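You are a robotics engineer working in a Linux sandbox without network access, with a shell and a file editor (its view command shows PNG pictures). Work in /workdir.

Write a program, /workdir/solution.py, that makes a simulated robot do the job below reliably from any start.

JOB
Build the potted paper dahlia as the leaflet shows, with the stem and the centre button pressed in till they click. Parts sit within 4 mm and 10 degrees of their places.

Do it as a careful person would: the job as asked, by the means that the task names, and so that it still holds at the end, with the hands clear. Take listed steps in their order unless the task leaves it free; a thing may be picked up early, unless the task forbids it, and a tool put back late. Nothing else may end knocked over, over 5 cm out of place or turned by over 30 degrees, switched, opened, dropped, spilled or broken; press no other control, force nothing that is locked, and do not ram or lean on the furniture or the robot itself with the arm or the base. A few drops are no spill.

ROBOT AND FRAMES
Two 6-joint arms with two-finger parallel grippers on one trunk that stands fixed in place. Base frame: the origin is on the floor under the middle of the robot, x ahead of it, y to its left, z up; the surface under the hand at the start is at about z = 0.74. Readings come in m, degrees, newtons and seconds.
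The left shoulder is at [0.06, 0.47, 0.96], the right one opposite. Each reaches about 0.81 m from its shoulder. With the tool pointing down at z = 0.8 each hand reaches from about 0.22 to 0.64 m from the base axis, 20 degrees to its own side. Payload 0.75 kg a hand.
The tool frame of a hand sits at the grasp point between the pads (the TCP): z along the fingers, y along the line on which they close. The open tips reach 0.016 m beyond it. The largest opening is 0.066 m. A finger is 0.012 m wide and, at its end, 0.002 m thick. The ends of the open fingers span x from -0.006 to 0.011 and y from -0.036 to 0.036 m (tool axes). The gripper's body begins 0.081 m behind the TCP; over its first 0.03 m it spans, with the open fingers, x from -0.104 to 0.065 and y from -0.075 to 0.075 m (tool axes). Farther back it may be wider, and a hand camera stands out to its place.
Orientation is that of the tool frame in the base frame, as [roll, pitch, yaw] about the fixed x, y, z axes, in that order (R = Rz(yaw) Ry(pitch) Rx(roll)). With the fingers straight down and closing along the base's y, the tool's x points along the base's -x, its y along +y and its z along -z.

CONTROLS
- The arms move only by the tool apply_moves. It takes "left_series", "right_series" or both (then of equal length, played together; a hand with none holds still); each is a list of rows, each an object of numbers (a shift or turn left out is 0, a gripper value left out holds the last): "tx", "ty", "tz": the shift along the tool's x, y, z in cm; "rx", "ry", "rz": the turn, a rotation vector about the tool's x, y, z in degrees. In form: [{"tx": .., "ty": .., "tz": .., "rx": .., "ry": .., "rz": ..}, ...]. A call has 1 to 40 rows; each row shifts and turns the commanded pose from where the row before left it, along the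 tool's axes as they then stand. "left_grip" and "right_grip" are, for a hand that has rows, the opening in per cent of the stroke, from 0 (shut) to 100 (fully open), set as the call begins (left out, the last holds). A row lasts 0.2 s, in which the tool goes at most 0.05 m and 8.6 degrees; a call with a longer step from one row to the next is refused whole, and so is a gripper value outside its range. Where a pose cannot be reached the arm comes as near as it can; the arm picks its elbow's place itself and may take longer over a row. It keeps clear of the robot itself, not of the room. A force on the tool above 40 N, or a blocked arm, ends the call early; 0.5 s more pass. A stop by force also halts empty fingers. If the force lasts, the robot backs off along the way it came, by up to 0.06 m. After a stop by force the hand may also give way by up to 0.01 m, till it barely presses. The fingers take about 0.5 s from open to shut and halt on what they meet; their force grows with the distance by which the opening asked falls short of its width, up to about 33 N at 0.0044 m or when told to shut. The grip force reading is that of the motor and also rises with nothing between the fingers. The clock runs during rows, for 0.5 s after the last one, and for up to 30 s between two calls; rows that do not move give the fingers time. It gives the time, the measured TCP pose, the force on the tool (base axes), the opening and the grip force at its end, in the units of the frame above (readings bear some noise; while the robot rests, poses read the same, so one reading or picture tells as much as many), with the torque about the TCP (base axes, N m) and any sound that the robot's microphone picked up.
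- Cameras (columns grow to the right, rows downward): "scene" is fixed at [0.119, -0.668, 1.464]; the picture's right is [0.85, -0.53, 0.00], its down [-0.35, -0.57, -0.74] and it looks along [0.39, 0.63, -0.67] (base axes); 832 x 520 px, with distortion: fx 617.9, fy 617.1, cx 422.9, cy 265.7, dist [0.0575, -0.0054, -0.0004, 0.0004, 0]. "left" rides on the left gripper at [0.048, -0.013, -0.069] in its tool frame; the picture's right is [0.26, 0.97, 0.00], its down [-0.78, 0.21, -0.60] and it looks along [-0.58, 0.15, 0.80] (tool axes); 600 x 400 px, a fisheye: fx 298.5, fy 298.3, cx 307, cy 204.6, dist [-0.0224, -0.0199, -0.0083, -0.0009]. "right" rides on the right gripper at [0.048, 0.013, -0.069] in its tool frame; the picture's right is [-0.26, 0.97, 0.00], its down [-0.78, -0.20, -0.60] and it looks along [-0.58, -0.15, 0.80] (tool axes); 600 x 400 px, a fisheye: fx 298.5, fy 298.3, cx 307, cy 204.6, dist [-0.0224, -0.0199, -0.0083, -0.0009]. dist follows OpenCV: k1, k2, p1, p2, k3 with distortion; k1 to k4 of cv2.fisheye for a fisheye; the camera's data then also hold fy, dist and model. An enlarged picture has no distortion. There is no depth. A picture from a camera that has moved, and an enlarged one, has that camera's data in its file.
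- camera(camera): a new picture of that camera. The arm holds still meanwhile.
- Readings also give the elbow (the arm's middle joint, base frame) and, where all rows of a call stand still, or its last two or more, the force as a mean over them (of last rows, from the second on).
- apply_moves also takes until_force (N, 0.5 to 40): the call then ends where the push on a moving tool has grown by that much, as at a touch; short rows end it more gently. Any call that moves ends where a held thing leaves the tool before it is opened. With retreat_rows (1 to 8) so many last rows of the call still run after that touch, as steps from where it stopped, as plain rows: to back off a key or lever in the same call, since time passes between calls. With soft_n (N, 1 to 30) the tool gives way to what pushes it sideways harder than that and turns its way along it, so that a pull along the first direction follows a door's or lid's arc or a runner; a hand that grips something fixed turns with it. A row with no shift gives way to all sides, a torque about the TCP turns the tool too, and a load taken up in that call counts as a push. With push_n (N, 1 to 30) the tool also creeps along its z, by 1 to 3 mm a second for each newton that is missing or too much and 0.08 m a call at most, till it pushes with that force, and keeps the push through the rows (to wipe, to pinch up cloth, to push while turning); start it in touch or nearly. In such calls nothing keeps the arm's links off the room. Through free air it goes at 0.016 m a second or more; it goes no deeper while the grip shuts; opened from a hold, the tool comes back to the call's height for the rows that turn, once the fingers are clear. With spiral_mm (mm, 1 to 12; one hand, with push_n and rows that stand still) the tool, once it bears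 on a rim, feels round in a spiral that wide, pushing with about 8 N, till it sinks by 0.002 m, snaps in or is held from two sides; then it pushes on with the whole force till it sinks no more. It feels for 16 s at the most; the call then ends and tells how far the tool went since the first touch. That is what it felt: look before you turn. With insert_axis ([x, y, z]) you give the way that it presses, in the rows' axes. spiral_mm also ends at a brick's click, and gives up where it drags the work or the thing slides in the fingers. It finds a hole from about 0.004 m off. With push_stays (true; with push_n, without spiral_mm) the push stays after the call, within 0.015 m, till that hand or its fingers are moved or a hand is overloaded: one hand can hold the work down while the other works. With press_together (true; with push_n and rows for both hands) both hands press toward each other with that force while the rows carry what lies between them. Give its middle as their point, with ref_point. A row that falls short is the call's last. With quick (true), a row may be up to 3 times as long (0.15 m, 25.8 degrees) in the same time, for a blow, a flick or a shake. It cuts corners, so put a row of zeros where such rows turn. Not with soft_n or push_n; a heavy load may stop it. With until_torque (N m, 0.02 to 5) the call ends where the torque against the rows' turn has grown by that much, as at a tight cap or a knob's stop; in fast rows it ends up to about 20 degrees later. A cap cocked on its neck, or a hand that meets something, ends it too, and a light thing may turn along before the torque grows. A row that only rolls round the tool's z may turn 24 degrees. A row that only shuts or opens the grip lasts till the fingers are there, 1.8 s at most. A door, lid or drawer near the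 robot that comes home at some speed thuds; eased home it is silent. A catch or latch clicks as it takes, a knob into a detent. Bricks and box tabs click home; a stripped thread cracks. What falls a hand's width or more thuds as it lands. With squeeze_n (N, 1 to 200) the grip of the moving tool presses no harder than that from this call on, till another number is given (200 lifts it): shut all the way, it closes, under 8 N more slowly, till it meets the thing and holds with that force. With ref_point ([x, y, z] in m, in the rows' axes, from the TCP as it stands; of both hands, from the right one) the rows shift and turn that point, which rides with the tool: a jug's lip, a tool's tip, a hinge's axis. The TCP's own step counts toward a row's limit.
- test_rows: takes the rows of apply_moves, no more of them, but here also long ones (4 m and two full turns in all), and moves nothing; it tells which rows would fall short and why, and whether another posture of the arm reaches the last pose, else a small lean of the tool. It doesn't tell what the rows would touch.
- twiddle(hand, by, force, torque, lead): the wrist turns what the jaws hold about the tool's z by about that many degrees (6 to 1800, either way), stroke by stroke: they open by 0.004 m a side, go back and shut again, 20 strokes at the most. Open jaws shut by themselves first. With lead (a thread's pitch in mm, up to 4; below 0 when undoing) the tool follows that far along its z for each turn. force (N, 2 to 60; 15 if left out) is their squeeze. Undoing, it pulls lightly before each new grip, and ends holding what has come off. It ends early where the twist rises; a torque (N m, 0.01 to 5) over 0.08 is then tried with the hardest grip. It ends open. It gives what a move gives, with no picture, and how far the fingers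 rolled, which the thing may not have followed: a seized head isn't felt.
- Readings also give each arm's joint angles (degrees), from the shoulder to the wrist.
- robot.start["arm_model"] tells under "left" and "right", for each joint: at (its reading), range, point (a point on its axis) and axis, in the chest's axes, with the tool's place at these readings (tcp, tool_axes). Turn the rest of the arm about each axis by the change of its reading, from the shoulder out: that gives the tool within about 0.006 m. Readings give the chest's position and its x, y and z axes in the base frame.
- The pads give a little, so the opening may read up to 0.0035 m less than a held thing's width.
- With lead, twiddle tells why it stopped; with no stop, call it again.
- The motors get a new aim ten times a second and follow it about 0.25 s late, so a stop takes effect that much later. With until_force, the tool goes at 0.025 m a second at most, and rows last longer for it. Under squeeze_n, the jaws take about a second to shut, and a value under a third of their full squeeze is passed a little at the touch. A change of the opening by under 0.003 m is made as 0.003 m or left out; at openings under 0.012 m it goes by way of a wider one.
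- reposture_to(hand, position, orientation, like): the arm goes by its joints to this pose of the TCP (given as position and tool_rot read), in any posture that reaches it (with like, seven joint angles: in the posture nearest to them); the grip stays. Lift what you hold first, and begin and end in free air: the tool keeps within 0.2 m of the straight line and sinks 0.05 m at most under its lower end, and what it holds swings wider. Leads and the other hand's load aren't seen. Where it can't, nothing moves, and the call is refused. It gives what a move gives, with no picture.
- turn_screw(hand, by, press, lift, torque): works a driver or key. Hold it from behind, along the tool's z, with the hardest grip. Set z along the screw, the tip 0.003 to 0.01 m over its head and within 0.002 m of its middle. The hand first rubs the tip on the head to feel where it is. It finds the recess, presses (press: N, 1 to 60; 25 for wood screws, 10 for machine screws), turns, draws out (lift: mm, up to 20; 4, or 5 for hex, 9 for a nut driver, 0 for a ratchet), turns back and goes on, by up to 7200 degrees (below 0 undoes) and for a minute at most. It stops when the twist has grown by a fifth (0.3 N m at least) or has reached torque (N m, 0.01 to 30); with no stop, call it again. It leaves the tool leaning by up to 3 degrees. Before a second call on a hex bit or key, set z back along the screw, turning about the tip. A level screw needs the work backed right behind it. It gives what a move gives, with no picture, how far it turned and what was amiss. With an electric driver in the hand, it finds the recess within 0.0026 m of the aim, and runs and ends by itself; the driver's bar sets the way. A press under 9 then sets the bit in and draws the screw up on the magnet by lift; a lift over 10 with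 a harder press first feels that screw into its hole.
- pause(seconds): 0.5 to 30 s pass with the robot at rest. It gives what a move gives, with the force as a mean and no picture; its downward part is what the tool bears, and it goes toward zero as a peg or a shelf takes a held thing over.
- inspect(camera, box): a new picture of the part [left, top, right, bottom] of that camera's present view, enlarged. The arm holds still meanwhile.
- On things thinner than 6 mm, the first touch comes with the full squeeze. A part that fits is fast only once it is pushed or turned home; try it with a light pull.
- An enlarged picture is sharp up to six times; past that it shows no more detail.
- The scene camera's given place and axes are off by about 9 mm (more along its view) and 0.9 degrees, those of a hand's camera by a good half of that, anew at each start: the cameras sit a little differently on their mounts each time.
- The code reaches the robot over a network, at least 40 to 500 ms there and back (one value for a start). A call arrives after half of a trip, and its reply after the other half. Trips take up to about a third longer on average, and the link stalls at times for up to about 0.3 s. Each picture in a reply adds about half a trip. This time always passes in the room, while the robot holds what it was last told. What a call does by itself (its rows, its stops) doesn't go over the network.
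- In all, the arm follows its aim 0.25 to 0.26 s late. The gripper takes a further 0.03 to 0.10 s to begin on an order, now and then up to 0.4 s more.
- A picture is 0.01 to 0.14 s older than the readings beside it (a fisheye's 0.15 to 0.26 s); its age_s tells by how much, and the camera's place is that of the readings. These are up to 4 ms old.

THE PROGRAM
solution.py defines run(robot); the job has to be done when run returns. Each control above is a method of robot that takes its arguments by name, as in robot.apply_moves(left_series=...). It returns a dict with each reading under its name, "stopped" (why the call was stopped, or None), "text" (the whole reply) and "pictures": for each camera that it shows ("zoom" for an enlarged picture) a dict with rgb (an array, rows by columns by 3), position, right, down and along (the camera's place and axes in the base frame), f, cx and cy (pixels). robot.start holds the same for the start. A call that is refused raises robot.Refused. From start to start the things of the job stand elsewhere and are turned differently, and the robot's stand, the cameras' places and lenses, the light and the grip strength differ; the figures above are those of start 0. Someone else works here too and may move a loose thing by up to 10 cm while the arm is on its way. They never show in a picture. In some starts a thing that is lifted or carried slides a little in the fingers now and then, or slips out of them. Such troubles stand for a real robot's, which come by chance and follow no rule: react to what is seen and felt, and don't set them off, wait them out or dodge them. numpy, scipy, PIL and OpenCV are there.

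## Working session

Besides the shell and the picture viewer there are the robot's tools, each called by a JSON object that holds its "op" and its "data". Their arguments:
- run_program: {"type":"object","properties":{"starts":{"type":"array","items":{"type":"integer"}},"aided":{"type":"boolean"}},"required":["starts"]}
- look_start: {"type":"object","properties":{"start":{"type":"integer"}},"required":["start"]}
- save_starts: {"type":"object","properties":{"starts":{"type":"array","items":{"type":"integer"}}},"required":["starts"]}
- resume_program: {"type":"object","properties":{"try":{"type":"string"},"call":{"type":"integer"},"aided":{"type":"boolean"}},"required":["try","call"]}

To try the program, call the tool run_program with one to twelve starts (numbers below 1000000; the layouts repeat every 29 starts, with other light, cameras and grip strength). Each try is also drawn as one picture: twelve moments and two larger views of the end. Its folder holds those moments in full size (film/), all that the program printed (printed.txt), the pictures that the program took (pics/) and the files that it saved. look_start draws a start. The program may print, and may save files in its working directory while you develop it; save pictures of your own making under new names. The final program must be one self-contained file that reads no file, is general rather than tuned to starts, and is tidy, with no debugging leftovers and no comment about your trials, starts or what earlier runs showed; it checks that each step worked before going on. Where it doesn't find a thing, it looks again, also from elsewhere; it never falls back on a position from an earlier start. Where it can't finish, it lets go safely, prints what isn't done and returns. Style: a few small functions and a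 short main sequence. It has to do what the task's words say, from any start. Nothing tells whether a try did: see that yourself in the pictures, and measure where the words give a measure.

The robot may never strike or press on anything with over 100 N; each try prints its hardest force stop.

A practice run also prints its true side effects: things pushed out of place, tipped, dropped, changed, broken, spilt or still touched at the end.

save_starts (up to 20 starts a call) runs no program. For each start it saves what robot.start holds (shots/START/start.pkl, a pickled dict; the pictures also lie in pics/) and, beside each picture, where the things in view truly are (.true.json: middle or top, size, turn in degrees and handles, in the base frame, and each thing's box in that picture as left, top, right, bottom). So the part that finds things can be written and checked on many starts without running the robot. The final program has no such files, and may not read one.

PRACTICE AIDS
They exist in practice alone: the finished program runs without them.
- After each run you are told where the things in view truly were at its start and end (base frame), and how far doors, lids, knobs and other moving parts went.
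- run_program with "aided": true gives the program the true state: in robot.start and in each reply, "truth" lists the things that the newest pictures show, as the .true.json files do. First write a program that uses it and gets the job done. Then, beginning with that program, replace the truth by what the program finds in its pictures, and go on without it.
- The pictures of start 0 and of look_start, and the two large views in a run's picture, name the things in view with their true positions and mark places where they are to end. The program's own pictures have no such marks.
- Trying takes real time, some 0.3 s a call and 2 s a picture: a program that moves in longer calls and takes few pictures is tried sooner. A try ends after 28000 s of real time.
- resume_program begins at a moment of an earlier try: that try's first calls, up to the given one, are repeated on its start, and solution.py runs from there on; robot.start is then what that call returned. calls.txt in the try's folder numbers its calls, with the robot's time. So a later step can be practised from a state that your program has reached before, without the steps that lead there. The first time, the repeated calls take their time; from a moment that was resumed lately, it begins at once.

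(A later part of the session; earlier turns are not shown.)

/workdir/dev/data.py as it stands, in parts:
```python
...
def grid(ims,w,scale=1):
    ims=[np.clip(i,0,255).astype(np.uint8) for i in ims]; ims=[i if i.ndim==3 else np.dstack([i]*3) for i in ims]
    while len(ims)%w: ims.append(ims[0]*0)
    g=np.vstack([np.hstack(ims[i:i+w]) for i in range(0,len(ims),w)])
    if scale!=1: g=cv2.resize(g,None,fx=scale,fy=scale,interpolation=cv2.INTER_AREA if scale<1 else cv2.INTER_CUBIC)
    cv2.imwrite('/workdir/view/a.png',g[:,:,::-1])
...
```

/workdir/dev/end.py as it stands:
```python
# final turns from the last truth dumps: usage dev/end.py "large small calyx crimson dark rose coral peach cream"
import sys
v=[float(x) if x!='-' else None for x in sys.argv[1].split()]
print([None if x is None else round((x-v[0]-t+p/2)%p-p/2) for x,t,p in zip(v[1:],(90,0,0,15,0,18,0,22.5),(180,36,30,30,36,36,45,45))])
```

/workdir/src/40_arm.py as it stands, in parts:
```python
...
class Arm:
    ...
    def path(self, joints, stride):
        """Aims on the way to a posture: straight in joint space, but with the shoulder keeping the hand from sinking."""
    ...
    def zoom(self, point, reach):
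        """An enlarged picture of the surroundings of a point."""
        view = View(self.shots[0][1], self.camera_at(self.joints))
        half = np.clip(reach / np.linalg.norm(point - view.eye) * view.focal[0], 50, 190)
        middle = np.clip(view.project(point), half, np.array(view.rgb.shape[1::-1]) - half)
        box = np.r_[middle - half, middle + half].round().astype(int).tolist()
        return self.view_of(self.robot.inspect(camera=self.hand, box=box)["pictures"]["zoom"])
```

{"op": "run_program", "data": {"starts": [20,21,22,23,24,25,26,27,28,145,155,164]}}

```text
start 20: the program ran to its end; ended at 1933 s after 1660 calls; force stops 0; side effects: none; picture: runs/045_start20/film.png
truly, at the start (base frame, m): weighted clay pot middle [0.511, 0.187, 0.765], turned 103.0 degrees; felt soil disc middle [0.496, -0.004, 0.745], turned 66.0 degrees; stem sleeve middle [0.438, 0.092, 0.75], turned -43.0 degrees; large leaf pair middle [0.604, 0.284, 0.746], turned 88.0 degrees; stem sleeve middle [0.522, 0.062, 0.75], turned 9.0 degrees; small leaf pair middle [0.478, -0.239, 0.746], turned 102.0 degrees; stem sleeve middle [0.294, 0.035, 0.75], turned 120.0 degrees; star calyx middle [0.296, 0.193, 0.746], turned 175.0 degrees; crimson petal ring middle [0.357, 0.323, 0.745], turned -92.0 degrees; dark pink petal ring middle [0.59, -0.155, 0.746], turned 103.0 degrees; rose pink petal ring middle [0.347, -0.175, 0.748], turned -39.0 degrees; coral petal ring middle [0.495, 0.354, 0.749], turned -36.0 degrees; peach petal ring middle [0.468, -0.114, 0.749], turned -172.0 degrees; cream petal ring middle [0.579, 0.03, 0.749], turned 8.0 degrees; stamen ring middle [0.35, 0.055, 0.745], turned 37.0 degrees; flower stem middle [0.653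, 0.16, 0.858], turned 5.0 degrees
truly, at the end (base frame, m): weighted clay pot middle [0.512, 0.187, 0.765], turned 103.0 degrees; felt soil disc middle [0.512, 0.187, 0.795], turned 81.0 degrees; stem sleeve middle [0.512, 0.187, 0.843], turned -25.0 degrees; large leaf pair middle [0.512, 0.187, 0.827], turned 90.0 degrees; stem sleeve middle [0.512, 0.187, 0.811], turned 17.0 degrees; small leaf pair middle [0.512, 0.187, 0.858], turned 179.0 degrees; stem sleeve middle [0.512, 0.187, 0.874], turned 162.0 degrees; star calyx middle [0.51, 0.185, 0.89], turned -128.0 degrees; crimson petal ring middle [0.512, 0.187, 0.901], turned -60.0 degrees; dark pink petal ring middle [0.512, 0.187, 0.912], turned -165.0 degrees; rose pink petal ring middle [0.512, 0.187, 0.924], turned -18.0 degrees; coral petal ring middle [0.512, 0.187, 0.935], turned -37.0 degrees; peach petal ring middle [0.512, 0.187, 0.945], turned -91.0 degrees; cream petal ring middle [0.512, 0.187, 0.955], turned 108.0 degrees; stamen ring middle [0.512, 0.187, 0.961], turned 74.0 degrees; flower stem middle [0.512, 0.187, 0.866], turned 21.0 degrees
The dahlia is built.

start 21: the program ran to its end; ended at 1832 s after 1530 calls; force stops 0; side effects: none; picture: runs/045_start21/film.png
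truly, at the start (base frame, m): weighted clay pot middle [0.463, 0.047, 0.765], turned 81.0 degrees; felt soil disc middle [0.276, -0.104, 0.745], turned 52.0 degrees; stem sleeve middle [0.479, 0.177, 0.75], turned -81.0 degrees; large leaf pair middle [0.555, 0.329, 0.746], turned 46.0 degrees; stem sleeve middle [0.354, 0.002, 0.75], turned -83.0 degrees; small leaf pair middle [0.428, -0.185, 0.746], turned -107.0 degrees; stem sleeve middle [0.446, -0.086, 0.75], turned 166.0 degrees; star calyx middle [0.328, 0.139, 0.746], turned -42.0 degrees; crimson petal ring middle [0.339, 0.282, 0.745], turned -94.0 degrees; dark pink petal ring middle [0.58, -0.238, 0.746], turned -108.0 degrees; rose pink petal ring middle [0.285, -0.242, 0.748], turned 25.0 degrees; coral petal ring middle [0.567, 0.195, 0.749], turned 165.0 degrees; peach petal ring middle [0.538, -0.065, 0.749], turned 86.0 degrees; cream petal ring middle [0.286, 0.025, 0.749], turned 177.0 degrees; stamen ring middle [0.345, -0.099, 0.745], turned 8.0 degrees; flower stem middle [0.601, 0.062, 0.858], turned -16.0 degrees
truly, at the end (base frame, m): weighted clay pot middle [0.464, 0.047, 0.765], turned 79.0 degrees; felt soil disc middle [0.463, 0.048, 0.795], turned 75.0 degrees; stem sleeve middle [0.464, 0.048, 0.843], turned -107.0 degrees; large leaf pair middle [0.464, 0.048, 0.827], turned 44.0 degrees; small leaf pair middle [0.463, 0.047, 0.858], turned -47.0 degrees; stem sleeve middle [0.464, 0.048, 0.811], turned 159.0 degrees; crimson petal ring middle [0.463, 0.047, 0.901], turned -76.0 degrees; dark pink petal ring middle [0.463, 0.047, 0.912], turned -121.0 degrees; rose pink petal ring middle [0.463, 0.047, 0.924], turned -27.0 degrees; coral petal ring middle [0.463, 0.047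, 0.935], turned 171.0 degrees; peach petal ring middle [0.463, 0.048, 0.945], turned 87.0 degrees; cream petal ring middle [0.463, 0.048, 0.955], turned -157.0 degrees; stamen ring middle [0.463, 0.048, 0.961], turned 24.0 degrees; flower stem middle [0.464, 0.047, 0.866], turned -29.0 degrees; centre button middle [0.464, 0.047, 0.978], turned -27.0 degrees
Starting over, because the dark pink ring is not in its place.
The dahlia is built.

start 22: the program ran to its end; ended at 1909 s after 1516 calls; force stops 0; side effects: none; picture: runs/045_start22/film.png
truly, at the start (base frame, m): weighted clay pot middle [0.333, 0.107, 0.765], turned 168.0 degrees; felt soil disc middle [0.308, -0.073, 0.745], turned -87.0 degrees; stem sleeve middle [0.479, -0.125, 0.75], turned 10.0 degrees; large leaf pair middle [0.64, 0.179, 0.746], turned -75.0 degrees; stem sleeve middle [0.317, -0.009, 0.75], turned -130.0 degrees; small leaf pair middle [0.448, -0.261, 0.746], turned -99.0 degrees; stem sleeve middle [0.464, -0.05, 0.75], turned 56.0 degrees; star calyx middle [0.471, 0.182, 0.746], turned -175.0 degrees; crimson petal ring middle [0.345, 0.249, 0.745], turned -86.0 degrees; dark pink petal ring middle [0.555, -0.267, 0.746], turned -3.0 degrees; rose pink petal ring middle [0.338, -0.305, 0.748], turned 148.0 degrees; coral petal ring middle [0.534, 0.269, 0.749], turned 10.0 degrees; peach petal ring middle [0.54, -0.113, 0.749], turned 5.0 degrees; cream petal ring middle [0.403, -0.056, 0.749], turned 156.0 degrees; stamen ring middle [0.446, 0.013, 0.745], turned -46.0 degrees; flower stem middle [0.554, -0.015, 0.858], turned -17.0 degrees
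truly, at the end (base frame, m): weighted clay pot middle [0.333, 0.106, 0.765], turned 168.0 degrees; felt soil disc middle [0.333, 0.106, 0.795], turned -121.0 degrees; stem sleeve middle [0.333, 0.106, 0.811], turned 63.0 degrees; large leaf pair middle [0.333, 0.107, 0.827], turned -105.0 degrees; stem sleeve middle [0.333, 0.106, 0.843], turned -156.0 degrees; small leaf pair middle [0.333, 0.106, 0.858], turned -14.0 degrees; stem sleeve middle [0.333, 0.106, 0.874], turned 96.0 degrees; crimson petal ring middle [0.332, 0.106, 0.901], turned -77.0 degrees; dark pink petal ring middle [0.333, 0.106, 0.912], turned 61.0 degrees; rose pink petal ring middle [0.333, 0.107, 0.924], turned 147.0 degrees; coral petal ring middle [0.333, 0.106, 0.935], turned -52.0 degrees; peach petal ring middle [0.333, 0.106, 0.945], turned 26.0 degrees; cream petal ring middle [0.333, 0.106, 0.955], turned 140.0 degrees; stamen ring middle [0.333, 0.106, 0.961], turned -48.0 degrees; flower stem middle [0.333, 0.106, 0.866], turned -10.0 degrees; centre button middle [0.333, 0.106, 0.978], turned -159.0 degrees
The dahlia is built.

start 23: the program ran to its end; ended at 2244 s after 1841 calls; force stops 0; side effects: none; picture: runs/045_start23/film.png
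truly, at the start (base frame, m): weighted clay pot middle [0.419, 0.062, 0.765], turned 179.0 degrees; felt soil disc middle [0.368, -0.038, 0.745], turned -58.0 degrees; stem sleeve middle [0.438, 0.2, 0.75], turned 72.0 degrees; large leaf pair middle [0.663, 0.272, 0.746], turned -24.0 degrees; stem sleeve middle [0.368, -0.135, 0.75], turned -49.0 degrees; small leaf pair middle [0.372, -0.232, 0.746], turned -77.0 degrees; stem sleeve middle [0.315, -0.107, 0.75], turned -88.0 degrees; star calyx middle [0.315, 0.124, 0.746], turned 58.0 degrees; crimson petal ring middle [0.239, 0.287, 0.745], turned -82.0 degrees; dark pink petal ring middle [0.486, -0.204, 0.746], turned 162.0 degrees; rose pink petal ring middle [0.247, -0.225, 0.748], turned -31.0 degrees; coral petal ring middle [0.424, 0.308, 0.749], turned -19.0 degrees; peach petal ring middle [0.524, -0.08, 0.749], turned -170.0 degrees; cream petal ring middle [0.375, 0.214, 0.749], turned -179.0 degrees; stamen ring middle [0.286, -0.025, 0.745], turned 40.0 degrees; flower stem middle [0.536, 0.151, 0.858], turned 2.0 degrees
truly, at the end (base frame, m): weighted clay pot middle [0.42, 0.062, 0.765], turned 180.0 degrees; felt soil disc middle [0.42, 0.062, 0.795], turned -90.0 degrees; stem sleeve middle [0.419, 0.062, 0.874], turned 126.0 degrees; large leaf pair middle [0.42, 0.062, 0.827], turned -30.0 degrees; stem sleeve middle [0.42, 0.062, 0.843], turned -28.0 degrees; small leaf pair middle [0.419, 0.062, 0.858], turned -121.0 degrees; stem sleeve middle [0.42, 0.062, 0.811], turned -111.0 degrees; star calyx middle [0.42, 0.065, 0.89], turned 77.0 degrees; crimson petal ring middle [0.42, 0.062, 0.901], turned -30.0 degrees; dark pink petal ring middle [0.42, 0.062, 0.912], turned -135.0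 degrees; rose pink petal ring middle [0.419, 0.062, 0.924], turned -103.0 degrees; coral petal ring middle [0.419, 0.062, 0.935], turned -11.0 degrees; peach petal ring middle [0.419, 0.062, 0.945], turned -166.0 degrees; cream petal ring middle [0.42, 0.062, 0.955], turned -139.0 degrees; stamen ring middle [0.419, 0.062, 0.961], turned 2.0 degrees; flower stem middle [0.42, 0.062, 0.866], turned -6.0 degrees
Starting over, because the left arm was stopped.
Starting over, because the sleeve is not in its place.
The dahlia is built.

start 24: the program ran to its end; ended at 2056 s after 1455 calls; force stops 0; side effects: none; picture: runs/045_start24/film.png
truly, at the start (base frame, m): weighted clay pot middle [0.361, 0.071, 0.765], turned -143.0 degrees; felt soil disc middle [0.551, -0.012, 0.745], turned -80.0 degrees; stem sleeve middle [0.395, 0.28, 0.75], turned -22.0 degrees; large leaf pair middle [0.689, 0.342, 0.746], turned -2.0 degrees; stem sleeve middle [0.275, 0.079, 0.75], turned 175.0 degrees; small leaf pair middle [0.423, -0.184, 0.746], turned -114.0 degrees; stem sleeve middle [0.507, 0.161, 0.75], turned -48.0 degrees; star calyx middle [0.322, 0.18, 0.746], turned -84.0 degrees; crimson petal ring middle [0.302, 0.302, 0.745], turned -92.0 degrees; dark pink petal ring middle [0.556, -0.169, 0.746], turned -72.0 degrees; rose pink petal ring middle [0.295, -0.158, 0.748], turned -150.0 degrees; coral petal ring middle [0.477, 0.33, 0.749], turned -64.0 degrees; peach petal ring middle [0.442, -0.045, 0.749], turned -4.0 degrees; cream petal ring middle [0.479, 0.214, 0.749], turned 180.0 degrees; stamen ring middle [0.526, 0.071, 0.745], turned 106.0 degrees; flower stem middle [0.577, 0.164, 0.858], turned 18.0 degrees
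truly, at the end (base frame, m): weighted clay pot middle [0.362, 0.071, 0.765], turned -144.0 degrees; felt soil disc middle [0.362, 0.071, 0.795], turned -74.0 degrees; stem sleeve middle [0.362, 0.071, 0.843], turned -6.0 degrees; large leaf pair middle [0.362, 0.071, 0.827], turned -44.0 degrees; stem sleeve middle [0.362, 0.071, 0.811], turned -164.0 degrees; small leaf pair middle [0.362, 0.071, 0.858], turned -134.0 degrees; stem sleeve middle [0.362, 0.071, 0.874], turned -68.0 degrees; crimson petal ring middle [0.362, 0.071, 0.901], turned -74.0 degrees; dark pink petal ring middle [0.362, 0.071, 0.912], turned -29.0 degrees; rose pink petal ring middle [0.362, 0.071, 0.924], turned -152.0 degrees; coral petal ring middle [0.362, 0.071, 0.935], turned -132.0 degrees; peach petal ring middle [0.362, 0.071, 0.945], turned 1.0 degrees; cream petal ring middle [0.362, 0.071, 0.955], turned -156.0 degrees; stamen ring middle [0.362, 0.071, 0.961], turned 105.0 degrees; flower stem middle [0.362, 0.071, 0.866], turned -9.0 degrees; centre button middle [0.362, 0.071, 0.978], turned -111.0 degrees
The dahlia is built.

start 25: the program ran to its end; ended at 2034 s after 1471 calls; force stops 0; side effects: none; picture: runs/045_start25/film.png
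truly, at the start (base frame, m): weighted clay pot middle [0.422, 0.029, 0.765], turned 173.0 degrees; felt soil disc middle [0.314, -0.003, 0.745], turned 141.0 degrees; stem sleeve middle [0.267, -0.089, 0.75], turned 153.0 degrees; large leaf pair middle [0.605, 0.297, 0.746], turned -77.0 degrees; stem sleeve middle [0.48, 0.174, 0.75], turned -129.0 degrees; small leaf pair middle [0.425, -0.166, 0.746], turned -90.0 degrees; stem sleeve middle [0.38, -0.104, 0.75], turned 13.0 degrees; star calyx middle [0.331, 0.166, 0.746], turned 180.0 degrees; crimson petal ring middle [0.287, 0.287, 0.745], turned -83.0 degrees; dark pink petal ring middle [0.523, -0.228, 0.746], turned -15.0 degrees; rose pink petal ring middle [0.304, -0.194, 0.748], turned -37.0 degrees; coral petal ring middle [0.458, 0.268, 0.749], turned 67.0 degrees; peach petal ring middle [0.535, -0.091, 0.749], turned 5.0 degrees; cream petal ring middle [0.422, 0.151, 0.749], turned 175.0 degrees; stamen ring middle [0.523, 0.119, 0.745], turned 132.0 degrees; flower stem middle [0.595, 0.132, 0.858], turned -11.0 degrees
truly, at the end (base frame, m): weighted clay pot middle [0.423, 0.029, 0.765], turned 173.0 degrees; felt soil disc middle [0.422, 0.03, 0.795], turned 117.0 degrees; stem sleeve middle [0.423, 0.03, 0.843], turned 169.0 degrees; large leaf pair middle [0.423, 0.03, 0.827], turned -120.0 degrees; stem sleeve middle [0.423, 0.029, 0.874], turned -128.0 degrees; small leaf pair middle [0.423, 0.029, 0.858], turned -30.0 degrees; stem sleeve middle [0.423, 0.03, 0.811], turned 27.0 degrees; crimson petal ring middle [0.423, 0.03, 0.901], turned -60.0 degrees; dark pink petal ring middle [0.423, 0.03, 0.912], turned -15.0 degrees; rose pink petal ring middle [0.422, 0.029, 0.924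], turned -49.0 degrees; coral petal ring middle [0.423, 0.029, 0.935], turned 78.0 degrees; peach petal ring middle [0.422, 0.03, 0.945], turned 13.0 degrees; cream petal ring middle [0.422, 0.029, 0.955], turned 173.0 degrees; stamen ring middle [0.423, 0.03, 0.961], turned 110.0 degrees; flower stem middle [0.423, 0.029, 0.866], turned -30.0 degrees; centre button middle [0.423, 0.029, 0.978], turned -151.0 degrees
The dahlia is built.

start 26: the program ran to its end; ended at 2426 s after 1495 calls; force stops 0; side effects: none; picture: runs/045_start26/film.png
truly, at the start (base frame, m): weighted clay pot middle [0.422, -0.033, 0.765], turned -103.0 degrees; felt soil disc middle [0.318, -0.094, 0.745], turned -89.0 degrees; stem sleeve middle [0.38, -0.13, 0.75], turned 158.0 degrees; large leaf pair middle [0.599, 0.255, 0.746], turned -100.0 degrees; stem sleeve middle [0.411, 0.056, 0.75], turned 13.0 degrees; small leaf pair middle [0.384, -0.235, 0.746], turned -89.0 degrees; stem sleeve middle [0.457, 0.042, 0.75], turned -84.0 degrees; star calyx middle [0.284, 0.105, 0.746], turned 23.0 degrees; crimson petal ring middle [0.304, 0.272, 0.745], turned -102.0 degrees; dark pink petal ring middle [0.551, -0.238, 0.746], turned -71.0 degrees; rose pink petal ring middle [0.285, -0.263, 0.748], turned 179.0 degrees; coral petal ring middle [0.481, 0.261, 0.749], turned 106.0 degrees; peach petal ring middle [0.582, -0.042, 0.749], turned 164.0 degrees; cream petal ring middle [0.474, 0.137, 0.749], turned -75.0 degrees; stamen ring middle [0.507, -0.115, 0.745], turned -175.0 degrees; flower stem middle [0.569, 0.08, 0.858], turned 32.0 degrees
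truly, at the end (base frame, m): weighted clay pot middle [0.423, -0.033, 0.765], turned -103.0 degrees; felt soil disc middle [0.423, -0.033, 0.795], turned -119.0 degrees; stem sleeve middle [0.423, -0.033, 0.874], turned 146.0 degrees; large leaf pair middle [0.423, -0.033, 0.827], turned -120.0 degrees; stem sleeve middle [0.423, -0.033, 0.811], turned 20.0 degrees; small leaf pair middle [0.423, -0.033, 0.858], turned -30.0 degrees; stem sleeve middle [0.423, -0.033, 0.843], turned 10.0 degrees; crimson petal ring middle [0.423, -0.033, 0.901], turned -58.0 degrees; dark pink petal ring middle [0.423, -0.033, 0.912], turned -44.0 degrees; rose pink petal ring middle [0.423, -0.033, 0.924], turned 167.0 degrees; coral petal ring middle [0.423, -0.033, 0.935], turned 43.0 degrees; peach petal ring middle [0.423, -0.033, 0.945], turned 150.0 degrees; cream petal ring middle [0.423, -0.033, 0.955], turned -51.0 degrees; stamen ring middle [0.423, -0.033, 0.961], turned -169.0 degrees; flower stem middle [0.423, -0.033, 0.866], turned 18.0 degrees; centre button middle [0.423, -0.033, 0.978], turned -35.0 degrees
The dahlia is built.

start 27: the program ran to its end; ended at 2198 s after 1503 calls; force stops 0; side effects: none; picture: runs/045_start27/film.png
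truly, at the start (base frame, m): weighted clay pot middle [0.413, -0.009, 0.765], turned -80.0 degrees; felt soil disc middle [0.299, -0.106, 0.745], turned 3.0 degrees; stem sleeve middle [0.509, 0.112, 0.75], turned 117.0 degrees; large leaf pair middle [0.614, 0.255, 0.746], turned 84.0 degrees; stem sleeve middle [0.336, 0.046, 0.75], turned -57.0 degrees; small leaf pair middle [0.519, -0.243, 0.746], turned -125.0 degrees; stem sleeve middle [0.446, -0.093, 0.75], turned -168.0 degrees; star calyx middle [0.288, 0.139, 0.746], turned 72.0 degrees; crimson petal ring middle [0.317, 0.294, 0.745], turned -88.0 degrees; dark pink petal ring middle [0.667, -0.241, 0.746], turned -91.0 degrees; rose pink petal ring middle [0.302, -0.215, 0.748], turned -51.0 degrees; coral petal ring middle [0.462, 0.285, 0.749], turned -70.0 degrees; peach petal ring middle [0.568, -0.056, 0.749], turned -54.0 degrees; cream petal ring middle [0.442, 0.123, 0.749], turned -106.0 degrees; stamen ring middle [0.488, -0.102, 0.745], turned -81.0 degrees; flower stem middle [0.587, 0.057, 0.858], turned -8.0 degrees
truly, at the end (base frame, m): weighted clay pot middle [0.413, -0.009, 0.765], turned -80.0 degrees; felt soil disc middle [0.413, -0.01, 0.795], turned 18.0 degrees; stem sleeve middle [0.413, -0.01, 0.811], turned 89.0 degrees; large leaf pair middle [0.413, -0.009, 0.827], turned 30.0 degrees; stem sleeve middle [0.413, -0.009, 0.843], turned -42.0 degrees; small leaf pair middle [0.414, -0.009, 0.858], turned -59.0 degrees; stem sleeve middle [0.413, -0.009, 0.874], turned -156.0 degrees; star calyx middle [0.414, -0.007, 0.89], turned 66.0 degrees; crimson petal ring middle [0.413, -0.009, 0.901], turned -60.0 degrees; dark pink petal ring middle [0.413, -0.009, 0.912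], turned -75.0 degrees; rose pink petal ring middle [0.413, -0.009, 0.924], turned -79.0 degrees; coral petal ring middle [0.413, -0.009, 0.935], turned -133.0 degrees; peach petal ring middle [0.413, -0.009, 0.945], turned -15.0 degrees; cream petal ring middle [0.413, -0.009, 0.955], turned -125.0 degrees; stamen ring middle [0.413, -0.009, 0.961], turned -76.0 degrees; flower stem middle [0.413, -0.009, 0.866], turned -10.0 degrees
Starting over, because the small leaves is not in its place.
The dahlia is built.

start 28: the program ran to its end; ended at 2147 s after 1721 calls; force stops 0; side effects: none; picture: runs/045_start28/film.png
truly, at the start (base frame, m): weighted clay pot middle [0.431, 0.004, 0.765], turned -97.0 degrees; felt soil disc middle [0.355, 0.125, 0.745], turned 180.0 degrees; stem sleeve middle [0.269, -0.051, 0.75], turned -140.0 degrees; large leaf pair middle [0.604, 0.252, 0.746], turned -43.0 degrees; stem sleeve middle [0.293, -0.13, 0.75], turned -78.0 degrees; small leaf pair middle [0.449, -0.201, 0.746], turned -105.0 degrees; stem sleeve middle [0.396, -0.141, 0.75], turned -101.0 degrees; star calyx middle [0.275, 0.077, 0.746], turned -91.0 degrees; crimson petal ring middle [0.3, 0.271, 0.745], turned -96.0 degrees; dark pink petal ring middle [0.552, -0.257, 0.746], turned -87.0 degrees; rose pink petal ring middle [0.3, -0.236, 0.748], turned -156.0 degrees; coral petal ring middle [0.463, 0.269, 0.749], turned 82.0 degrees; peach petal ring middle [0.586, 0.023, 0.749], turned 91.0 degrees; cream petal ring middle [0.454, 0.161, 0.749], turned -123.0 degrees; stamen ring middle [0.513, -0.132, 0.745], turned -99.0 degrees; flower stem middle [0.542, 0.11, 0.858], turned -1.0 degrees
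truly, at the end (base frame, m): weighted clay pot middle [0.431, 0.004, 0.765], turned -97.0 degrees; felt soil disc middle [0.432, 0.004, 0.795], turned 166.0 degrees; stem sleeve middle [0.431, 0.004, 0.811], turned -102.0 degrees; large leaf pair middle [0.431, 0.004, 0.827], turned -75.0 degrees; stem sleeve middle [0.431, 0.004, 0.843], turned -107.0 degrees; small leaf pair middle [0.431, 0.004, 0.858], turned -165.0 degrees; stem sleeve middle [0.431, 0.003, 0.874], turned -120.0 degrees; crimson petal ring middle [0.431, 0.004, 0.901], turned -75.0 degrees; dark pink petal ring middle [0.431, 0.003, 0.912], turned -57.0 degrees; rose pink petal ring middle [0.431, 0.003, 0.924], turned 177.0 degrees; coral petal ring middle [0.431, 0.003, 0.935], turned 88.0 degrees; peach petal ring middle [0.431, 0.003, 0.945], turned 61.0 degrees; cream petal ring middle [0.431, 0.003, 0.955], turned -142.0 degrees; stamen ring middle [0.431, 0.003, 0.961], turned -87.0 degrees; flower stem middle [0.431, 0.004, 0.866], turned -6.0 degrees; centre button middle [0.431, 0.004, 0.978], turned 141.0 degrees
Starting over, because the calyx is not in its place.
Starting over, because the left arm was stopped.
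The dahlia is built.

start 145: the program ran to its end; ended at 1893 s after 1533 calls; force stops 0; side effects: none; picture: runs/045_start145/film.png
truly, at the start (base frame, m): weighted clay pot middle [0.351, -0.052, 0.765], turned -2.0 degrees; felt soil disc middle [0.247, -0.132, 0.745], turned 86.0 degrees; stem sleeve middle [0.457, 0.013, 0.75], turned -96.0 degrees; large leaf pair middle [0.528, 0.186, 0.746], turned 98.0 degrees; stem sleeve middle [0.548, -0.19, 0.75], turned 26.0 degrees; small leaf pair middle [0.447, -0.303, 0.746], turned -60.0 degrees; stem sleeve middle [0.431, 0.137, 0.75], turned 134.0 degrees; star calyx middle [0.284, 0.098, 0.746], turned -65.0 degrees; crimson petal ring middle [0.257, 0.244, 0.745], turned 74.0 degrees; dark pink petal ring middle [0.595, -0.333, 0.746], turned -95.0 degrees; rose pink petal ring middle [0.242, -0.28, 0.748], turned -51.0 degrees; coral petal ring middle [0.43, 0.212, 0.749], turned -1.0 degrees; peach petal ring middle [0.472, -0.137, 0.749], turned 12.0 degrees; cream petal ring middle [0.376, 0.116, 0.749], turned -10.0 degrees; stamen ring middle [0.255, -0.017, 0.745], turned -139.0 degrees; flower stem middle [0.529, 0.032, 0.858], turned 12.0 degrees
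truly, at the end (base frame, m): weighted clay pot middle [0.352, -0.052, 0.765], turned -2.0 degrees; felt soil disc middle [0.351, -0.053, 0.795], turned 50.0 degrees; stem sleeve middle [0.352, -0.052, 0.843], turned -97.0 degrees; large leaf pair middle [0.352, -0.052, 0.827], turned 90.0 degrees; small leaf pair middle [0.351, -0.052, 0.858], turned 0.0 degrees; stem sleeve middle [0.351, -0.052, 0.874], turned 135.0 degrees; star calyx middle [0.353, -0.054, 0.89], turned -54.0 degrees; crimson petal ring middle [0.351, -0.052, 0.901], turned 91.0 degrees; dark pink petal ring middle [0.352, -0.052, 0.912], turned -45.0 degrees; rose pink petal ring middle [0.352, -0.052, 0.924], turned -90.0 degrees; coral petal ring middle [0.352, -0.052, 0.935], turned 1.0 degrees; peach petal ring middle [0.351, -0.052, 0.945], turned -1.0 degrees; cream petal ring middle [0.352, -0.053, 0.955], turned 21.0 degrees; stamen ring middle [0.351, -0.052, 0.961], turned -119.0 degrees; flower stem middle [0.352, -0.052, 0.866], turned -14.0 degrees; centre button middle [0.352, -0.052, 0.978], turned 78.0 degrees
The dahlia is built.

start 155: the program ran to its end; ended at 2592 s after 1883 calls; force stops 0; side effects: none; picture: runs/045_start155/film.png
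truly, at the start (base frame, m): weighted clay pot middle [0.494, 0.061, 0.765], turned -91.0 degrees; felt soil disc middle [0.401, 0.107, 0.745], turned -165.0 degrees; stem sleeve middle [0.292, 0.024, 0.75], turned 104.0 degrees; large leaf pair middle [0.647, 0.253, 0.746], turned 106.0 degrees; stem sleeve middle [0.377, -0.041, 0.75], turned 92.0 degrees; small leaf pair middle [0.464, -0.171, 0.746], turned -98.0 degrees; stem sleeve middle [0.331, 0.033, 0.75], turned -142.0 degrees; star calyx middle [0.394, 0.196, 0.746], turned 6.0 degrees; crimson petal ring middle [0.374, 0.312, 0.745], turned -91.0 degrees; dark pink petal ring middle [0.575, -0.193, 0.746], turned -71.0 degrees; rose pink petal ring middle [0.365, -0.165, 0.748], turned -68.0 degrees; coral petal ring middle [0.512, 0.235, 0.749], turned 143.0 degrees; peach petal ring middle [0.443, -0.049, 0.749], turned 93.0 degrees; cream petal ring middle [0.594, 0.049, 0.749], turned -82.0 degrees; stamen ring middle [0.325, -0.268, 0.745], turned 81.0 degrees; flower stem middle [0.618, 0.13, 0.858], turned -3.0 degrees
truly, at the end (base frame, m): weighted clay pot middle [0.494, 0.061, 0.765], turned -74.0 degrees; felt soil disc middle [0.494, 0.062, 0.795], turned -163.0 degrees; stem sleeve middle [0.494, 0.061, 0.874], turned 161.0 degrees; large leaf pair middle [0.494, 0.062, 0.827], turned 153.0 degrees; stem sleeve middle [0.494, 0.062, 0.811], turned 116.0 degrees; small leaf pair middle [0.494, 0.061, 0.859], turned -117.0 degrees; stem sleeve middle [0.494, 0.062, 0.843], turned -91.0 degrees; crimson petal ring middle [0.494, 0.061, 0.901], turned -58.0 degrees; dark pink petal ring middle [0.494, 0.061, 0.913], turned -73.0 degrees; rose pink petal ring middle [0.494, 0.061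, 0.924], turned -64.0 degrees; coral petal ring middle [0.494, 0.062, 0.935], turned 166.0 degrees; peach petal ring middle [0.494, 0.062, 0.946], turned 116.0 degrees; cream petal ring middle [0.489, 0.084, 0.96], turned -151.0 degrees; stamen ring middle [0.494, 0.061, 0.954], turned 44.0 degrees; flower stem middle [0.494, 0.061, 0.866], turned 19.0 degrees; centre button middle [0.494, 0.061, 0.978], turned -94.0 degrees
Starting over, because the stem's top is not in its place.
Starting over, because the stem's top is not in its place.
The dahlia is built.

start 164: the program ran to its end; ended at 1879 s after 1581 calls; force stops 0; side effects: none; picture: runs/045_start164/film.png
truly, at the start (base frame, m): weighted clay pot middle [0.365, 0.005, 0.765], turned 94.0 degrees; felt soil disc middle [0.211, -0.026, 0.745], turned -91.0 degrees; stem sleeve middle [0.406, -0.163, 0.75], turned 0.0 degrees; large leaf pair middle [0.553, 0.21, 0.746], turned -84.0 degrees; stem sleeve middle [0.262, -0.073, 0.75], turned 7.0 degrees; small leaf pair middle [0.292, -0.121, 0.746], turned 1.0 degrees; stem sleeve middle [0.494, -0.073, 0.75], turned 31.0 degrees; star calyx middle [0.208, 0.066, 0.746], turned -13.0 degrees; crimson petal ring middle [0.254, 0.236, 0.745], turned -86.0 degrees; dark pink petal ring middle [0.496, -0.19, 0.746], turned -175.0 degrees; rose pink petal ring middle [0.244, -0.252, 0.748], turned 167.0 degrees; coral petal ring middle [0.443, 0.296, 0.749], turned -109.0 degrees; peach petal ring middle [0.501, -0.006, 0.749], turned -99.0 degrees; cream petal ring middle [0.317, 0.116, 0.749], turned -114.0 degrees; stamen ring middle [0.273, -0.002, 0.745], turned 6.0 degrees; flower stem middle [0.481, 0.099, 0.858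], turned 4.0 degrees
truly, at the end (base frame, m): weighted clay pot middle [0.366, 0.005, 0.765], turned 94.0 degrees; felt soil disc middle [0.366, 0.005, 0.795], turned -161.0 degrees; stem sleeve middle [0.365, 0.005, 0.811], turned 45.0 degrees; large leaf pair middle [0.366, 0.005, 0.827], turned -120.0 degrees; stem sleeve middle [0.365, 0.005, 0.874], turned -8.0 degrees; small leaf pair middle [0.366, 0.005, 0.858], turned -30.0 degrees; stem sleeve middle [0.366, 0.005, 0.843], turned 39.0 degrees; crimson petal ring middle [0.366, 0.005, 0.901], turned -64.0 degrees; dark pink petal ring middle [0.366, 0.005, 0.912], turned -134.0 degrees; rose pink petal ring middle [0.366, 0.005, 0.924], turned 132.0 degrees; coral petal ring middle [0.366, 0.005, 0.935], turned -173.0 degrees; peach petal ring middle [0.366, 0.005, 0.945], turned -120.0 degrees; cream petal ring middle [0.365, 0.005, 0.955], turned -96.0 degrees; stamen ring middle [0.366, 0.005, 0.961], turned 28.0 degrees; flower stem middle [0.366, 0.005, 0.866], turned -11.0 degrees; centre button middle [0.366, 0.005, 0.978], turned -70.0 degrees
Starting over, because the sleeve is not in its place.
The dahlia is built.
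```

```bash
cd /workdir && cp solution.py final_045.py && while read n v; do echo -n "$n: "; python dev/end.py "$v"; done <<'EOF'
20 90 179 -128 -60 -165 -18 -37 -91 108
21 44 -47 - -76 -121 -27 171 87 -157
22 -105 -14 - -77 61 147 -52 26 140
23 -30 -121 77 -30 -135 -103 -11 -166 -139
24 -44 -134 - -74 -29 -152 -132 1 -156
25 -120 -30 - -60 -15 -49 78 13 173
26 -120 -30 - -58 -44 167 43 150 -51
27 30 -59 66 -60 -75 -79 -133 -15 -125
28 -75 -165 - -75 -57 177 88 61 -142
145 90 0 -54 91 -45 -90 1 -1 21
155 153 -117 - -58 -73 -64 166 116 -151
164 -120 -30 - -64 -134 132 -173 -120 -96
EOF
ls runs/045_start155 runs/045_start155/pics | head -20; ls runs/045_start155/pics | wc -l; tail -3 runs/045_start155/calls.txt | cut -c1-300
```

```text
20: [-1, -2, 0, 0, 0, -1, -1, -4]
21: [-1, None, 0, 0, 1, 1, -2, 2]
22: [1, None, -2, 1, 0, -1, -4, -2]
23: [-1, -1, 0, 0, -1, 1, -1, 4]
24: [0, None, 0, 0, 0, 2, 0, 0]
25: [0, None, 0, 0, -1, 0, -2, 0]
26: [0, None, 2, 1, -1, 1, 0, 2]
27: [1, 0, 0, 0, -1, -1, 0, 2]
28: [0, None, 0, 3, 0, 1, 1, 0]
145: [0, 0, 1, 0, 0, 1, -1, -2]
155: [0, None, -1, -1, -1, -5, 8, -12]
164: [0, None, -4, 1, 0, 1, 0, 2]
runs/045_start155:
calls.txt
film
film.png
pics
printed.txt
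solution.py

runs/045_start155/pics:
000_left.json
000_left.png
000_right.json
000_right.png
000_scene.json
000_scene.png
010_left.json
010_left.png
013_left.json
013_left.png
017_left.json
396
1881 2587.6 s reposture_to
1882 2590.7 s apply_moves
1883 2591.7 s reposture_to
```

View /workdir/runs/045_start155/film.png

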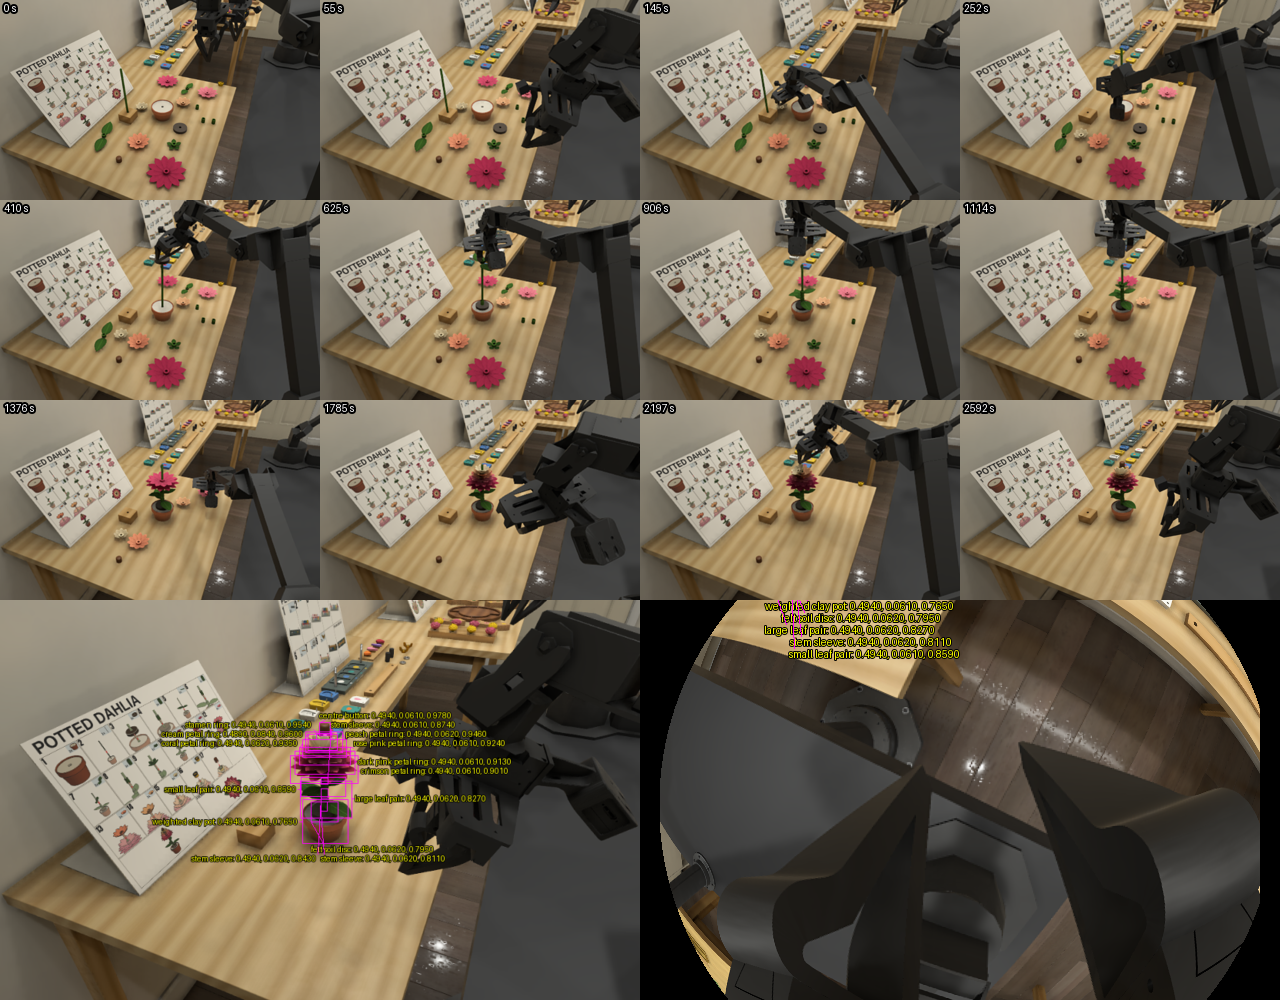

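```bash
cd /workdir && ls runs/045_start155/pics/*zoom.png | tail -44 | xargs -n1 basename | tr '\n' ' '; grep -n "inspect\|camera" runs/045_start155/calls.txt | tail -82 | awk '{print $1,$2,$4}' | cut -d: -f2 | tr '\n' ';'; python - <<'EOF'
import sys; sys.path.insert(0,'dev'); from data import *
fs=sorted(glob.glob('runs/045_start155/pics/*zoom.png'),key=lambda f:int(f.split('/')[-1].split('_')[0]))[-44:-14]
ims=[]
for f in fs:
    im=cv2.resize(cv2.imread(f)[:,:,::-1],(240,240)).copy(); cv2.putText(im,f.split('/')[-1][:4],(3,14),0,.5,(255,255,0),2); ims.append(im)
grid(ims,6)
EOF
```

```text
486_zoom.png 500_zoom.png 522_zoom.png 524_zoom.png 541_zoom.png 555_zoom.png 571_zoom.png 591_zoom.png 615_zoom.png 617_zoom.png 634_zoom.png 648_zoom.png 649_zoom.png 665_zoom.png 666_zoom.png 685_zoom.png 686_zoom.png 701_zoom.png 725_zoom.png 727_zoom.png 728_zoom.png 745_zoom.png 758_zoom.png 775_zoom.png 790_zoom.png 812_zoom.png 814_zoom.png 831_zoom.png 844_zoom.png 845_zoom.png 862_zoom.png 863_zoom.png 878_zoom.png 900_zoom.png 902_zoom.png 903_zoom.png 920_zoom.png 933_zoom.png 934_zoom.png 951_zoom.png 952_zoom.png 965_zoom.png 987_zoom.png 989_zoom.png 1249 1638.9 inspect;1267 1665.4 inspect;1269 1667.2 inspect;1286 1692.4 inspect;1302 1713.3 inspect;1303 1713.8 inspect;1318 1732.5 inspect;1319 1733.1 inspect;1336 1754.2 inspect;1354 1778.7 inspect;1356 1780.4 inspect;1363 1799.0 inspect;1378 1820.1 inspect;1399 1851.3 inspect;1401 1853.2 inspect;1407 1865.0 inspect;1422 1886.6 inspect;1443 1917.6 inspect;1445 1919.3 inspect;1451 1931.7 inspect;1459 1948.7 camera;1462 1952.0 camera;1465 1955.5 camera;1468 1959.0 camera;1471 1968.4 camera;1474 1971.9 camera;1477 1975.6 camera;1480 1978.9 camera;1483 1982.5 camera;1489 1990.4 camera;1492 1993.8 camera;1495 1997.2 camera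;1498 2000.7 camera;1501 2010.1 camera;1504 2013.6 camera;1507 2017.1 camera;1510 2020.4 camera;1513 2023.9 camera;1519 2047.0 inspect;1521 2048.8 inspect;1527 2062.5 inspect;1535 2079.5 camera;1538 2082.8 camera;1541 2086.3 camera;1544 2089.8 camera;1547 2099.1 camera;1550 2102.6 camera;1553 2106.1 camera;1556 2109.4 camera;1559 2112.9 camera;1565 2120.9 camera;1568 2124.2 camera;1571 2127.6 camera;1574 2131.0 camera;1577 2140.4 camera;1580 2143.9 camera;1583 2147.4 camera;1586 2150.8 camera;1589 2154.3 camera;1595 2176.3 inspect;1597 2178.1 inspect;1603 2191.8 inspect;1618 2216.3 inspect;1642 2250.0 inspect;1644 2251.8 inspect;1650 2263.8 inspect;1665 2288.3 inspect;1680 2312.2 inspect;1682 2313.9 inspect;1688 2325.4 inspect;1704 2351.8 inspect;1727 2384.3 inspect;1729 2386.1 inspect;1746 2411.6 inspect;1759 2427.7 inspect;1775 2449.7 inspect;1795 2474.4 inspect;1812 2497.7 inspect;1830 2524.9 inspect;1843 2541.1 inspect;1860 2562.4 inspect;1870 2575.5 inspect;
```

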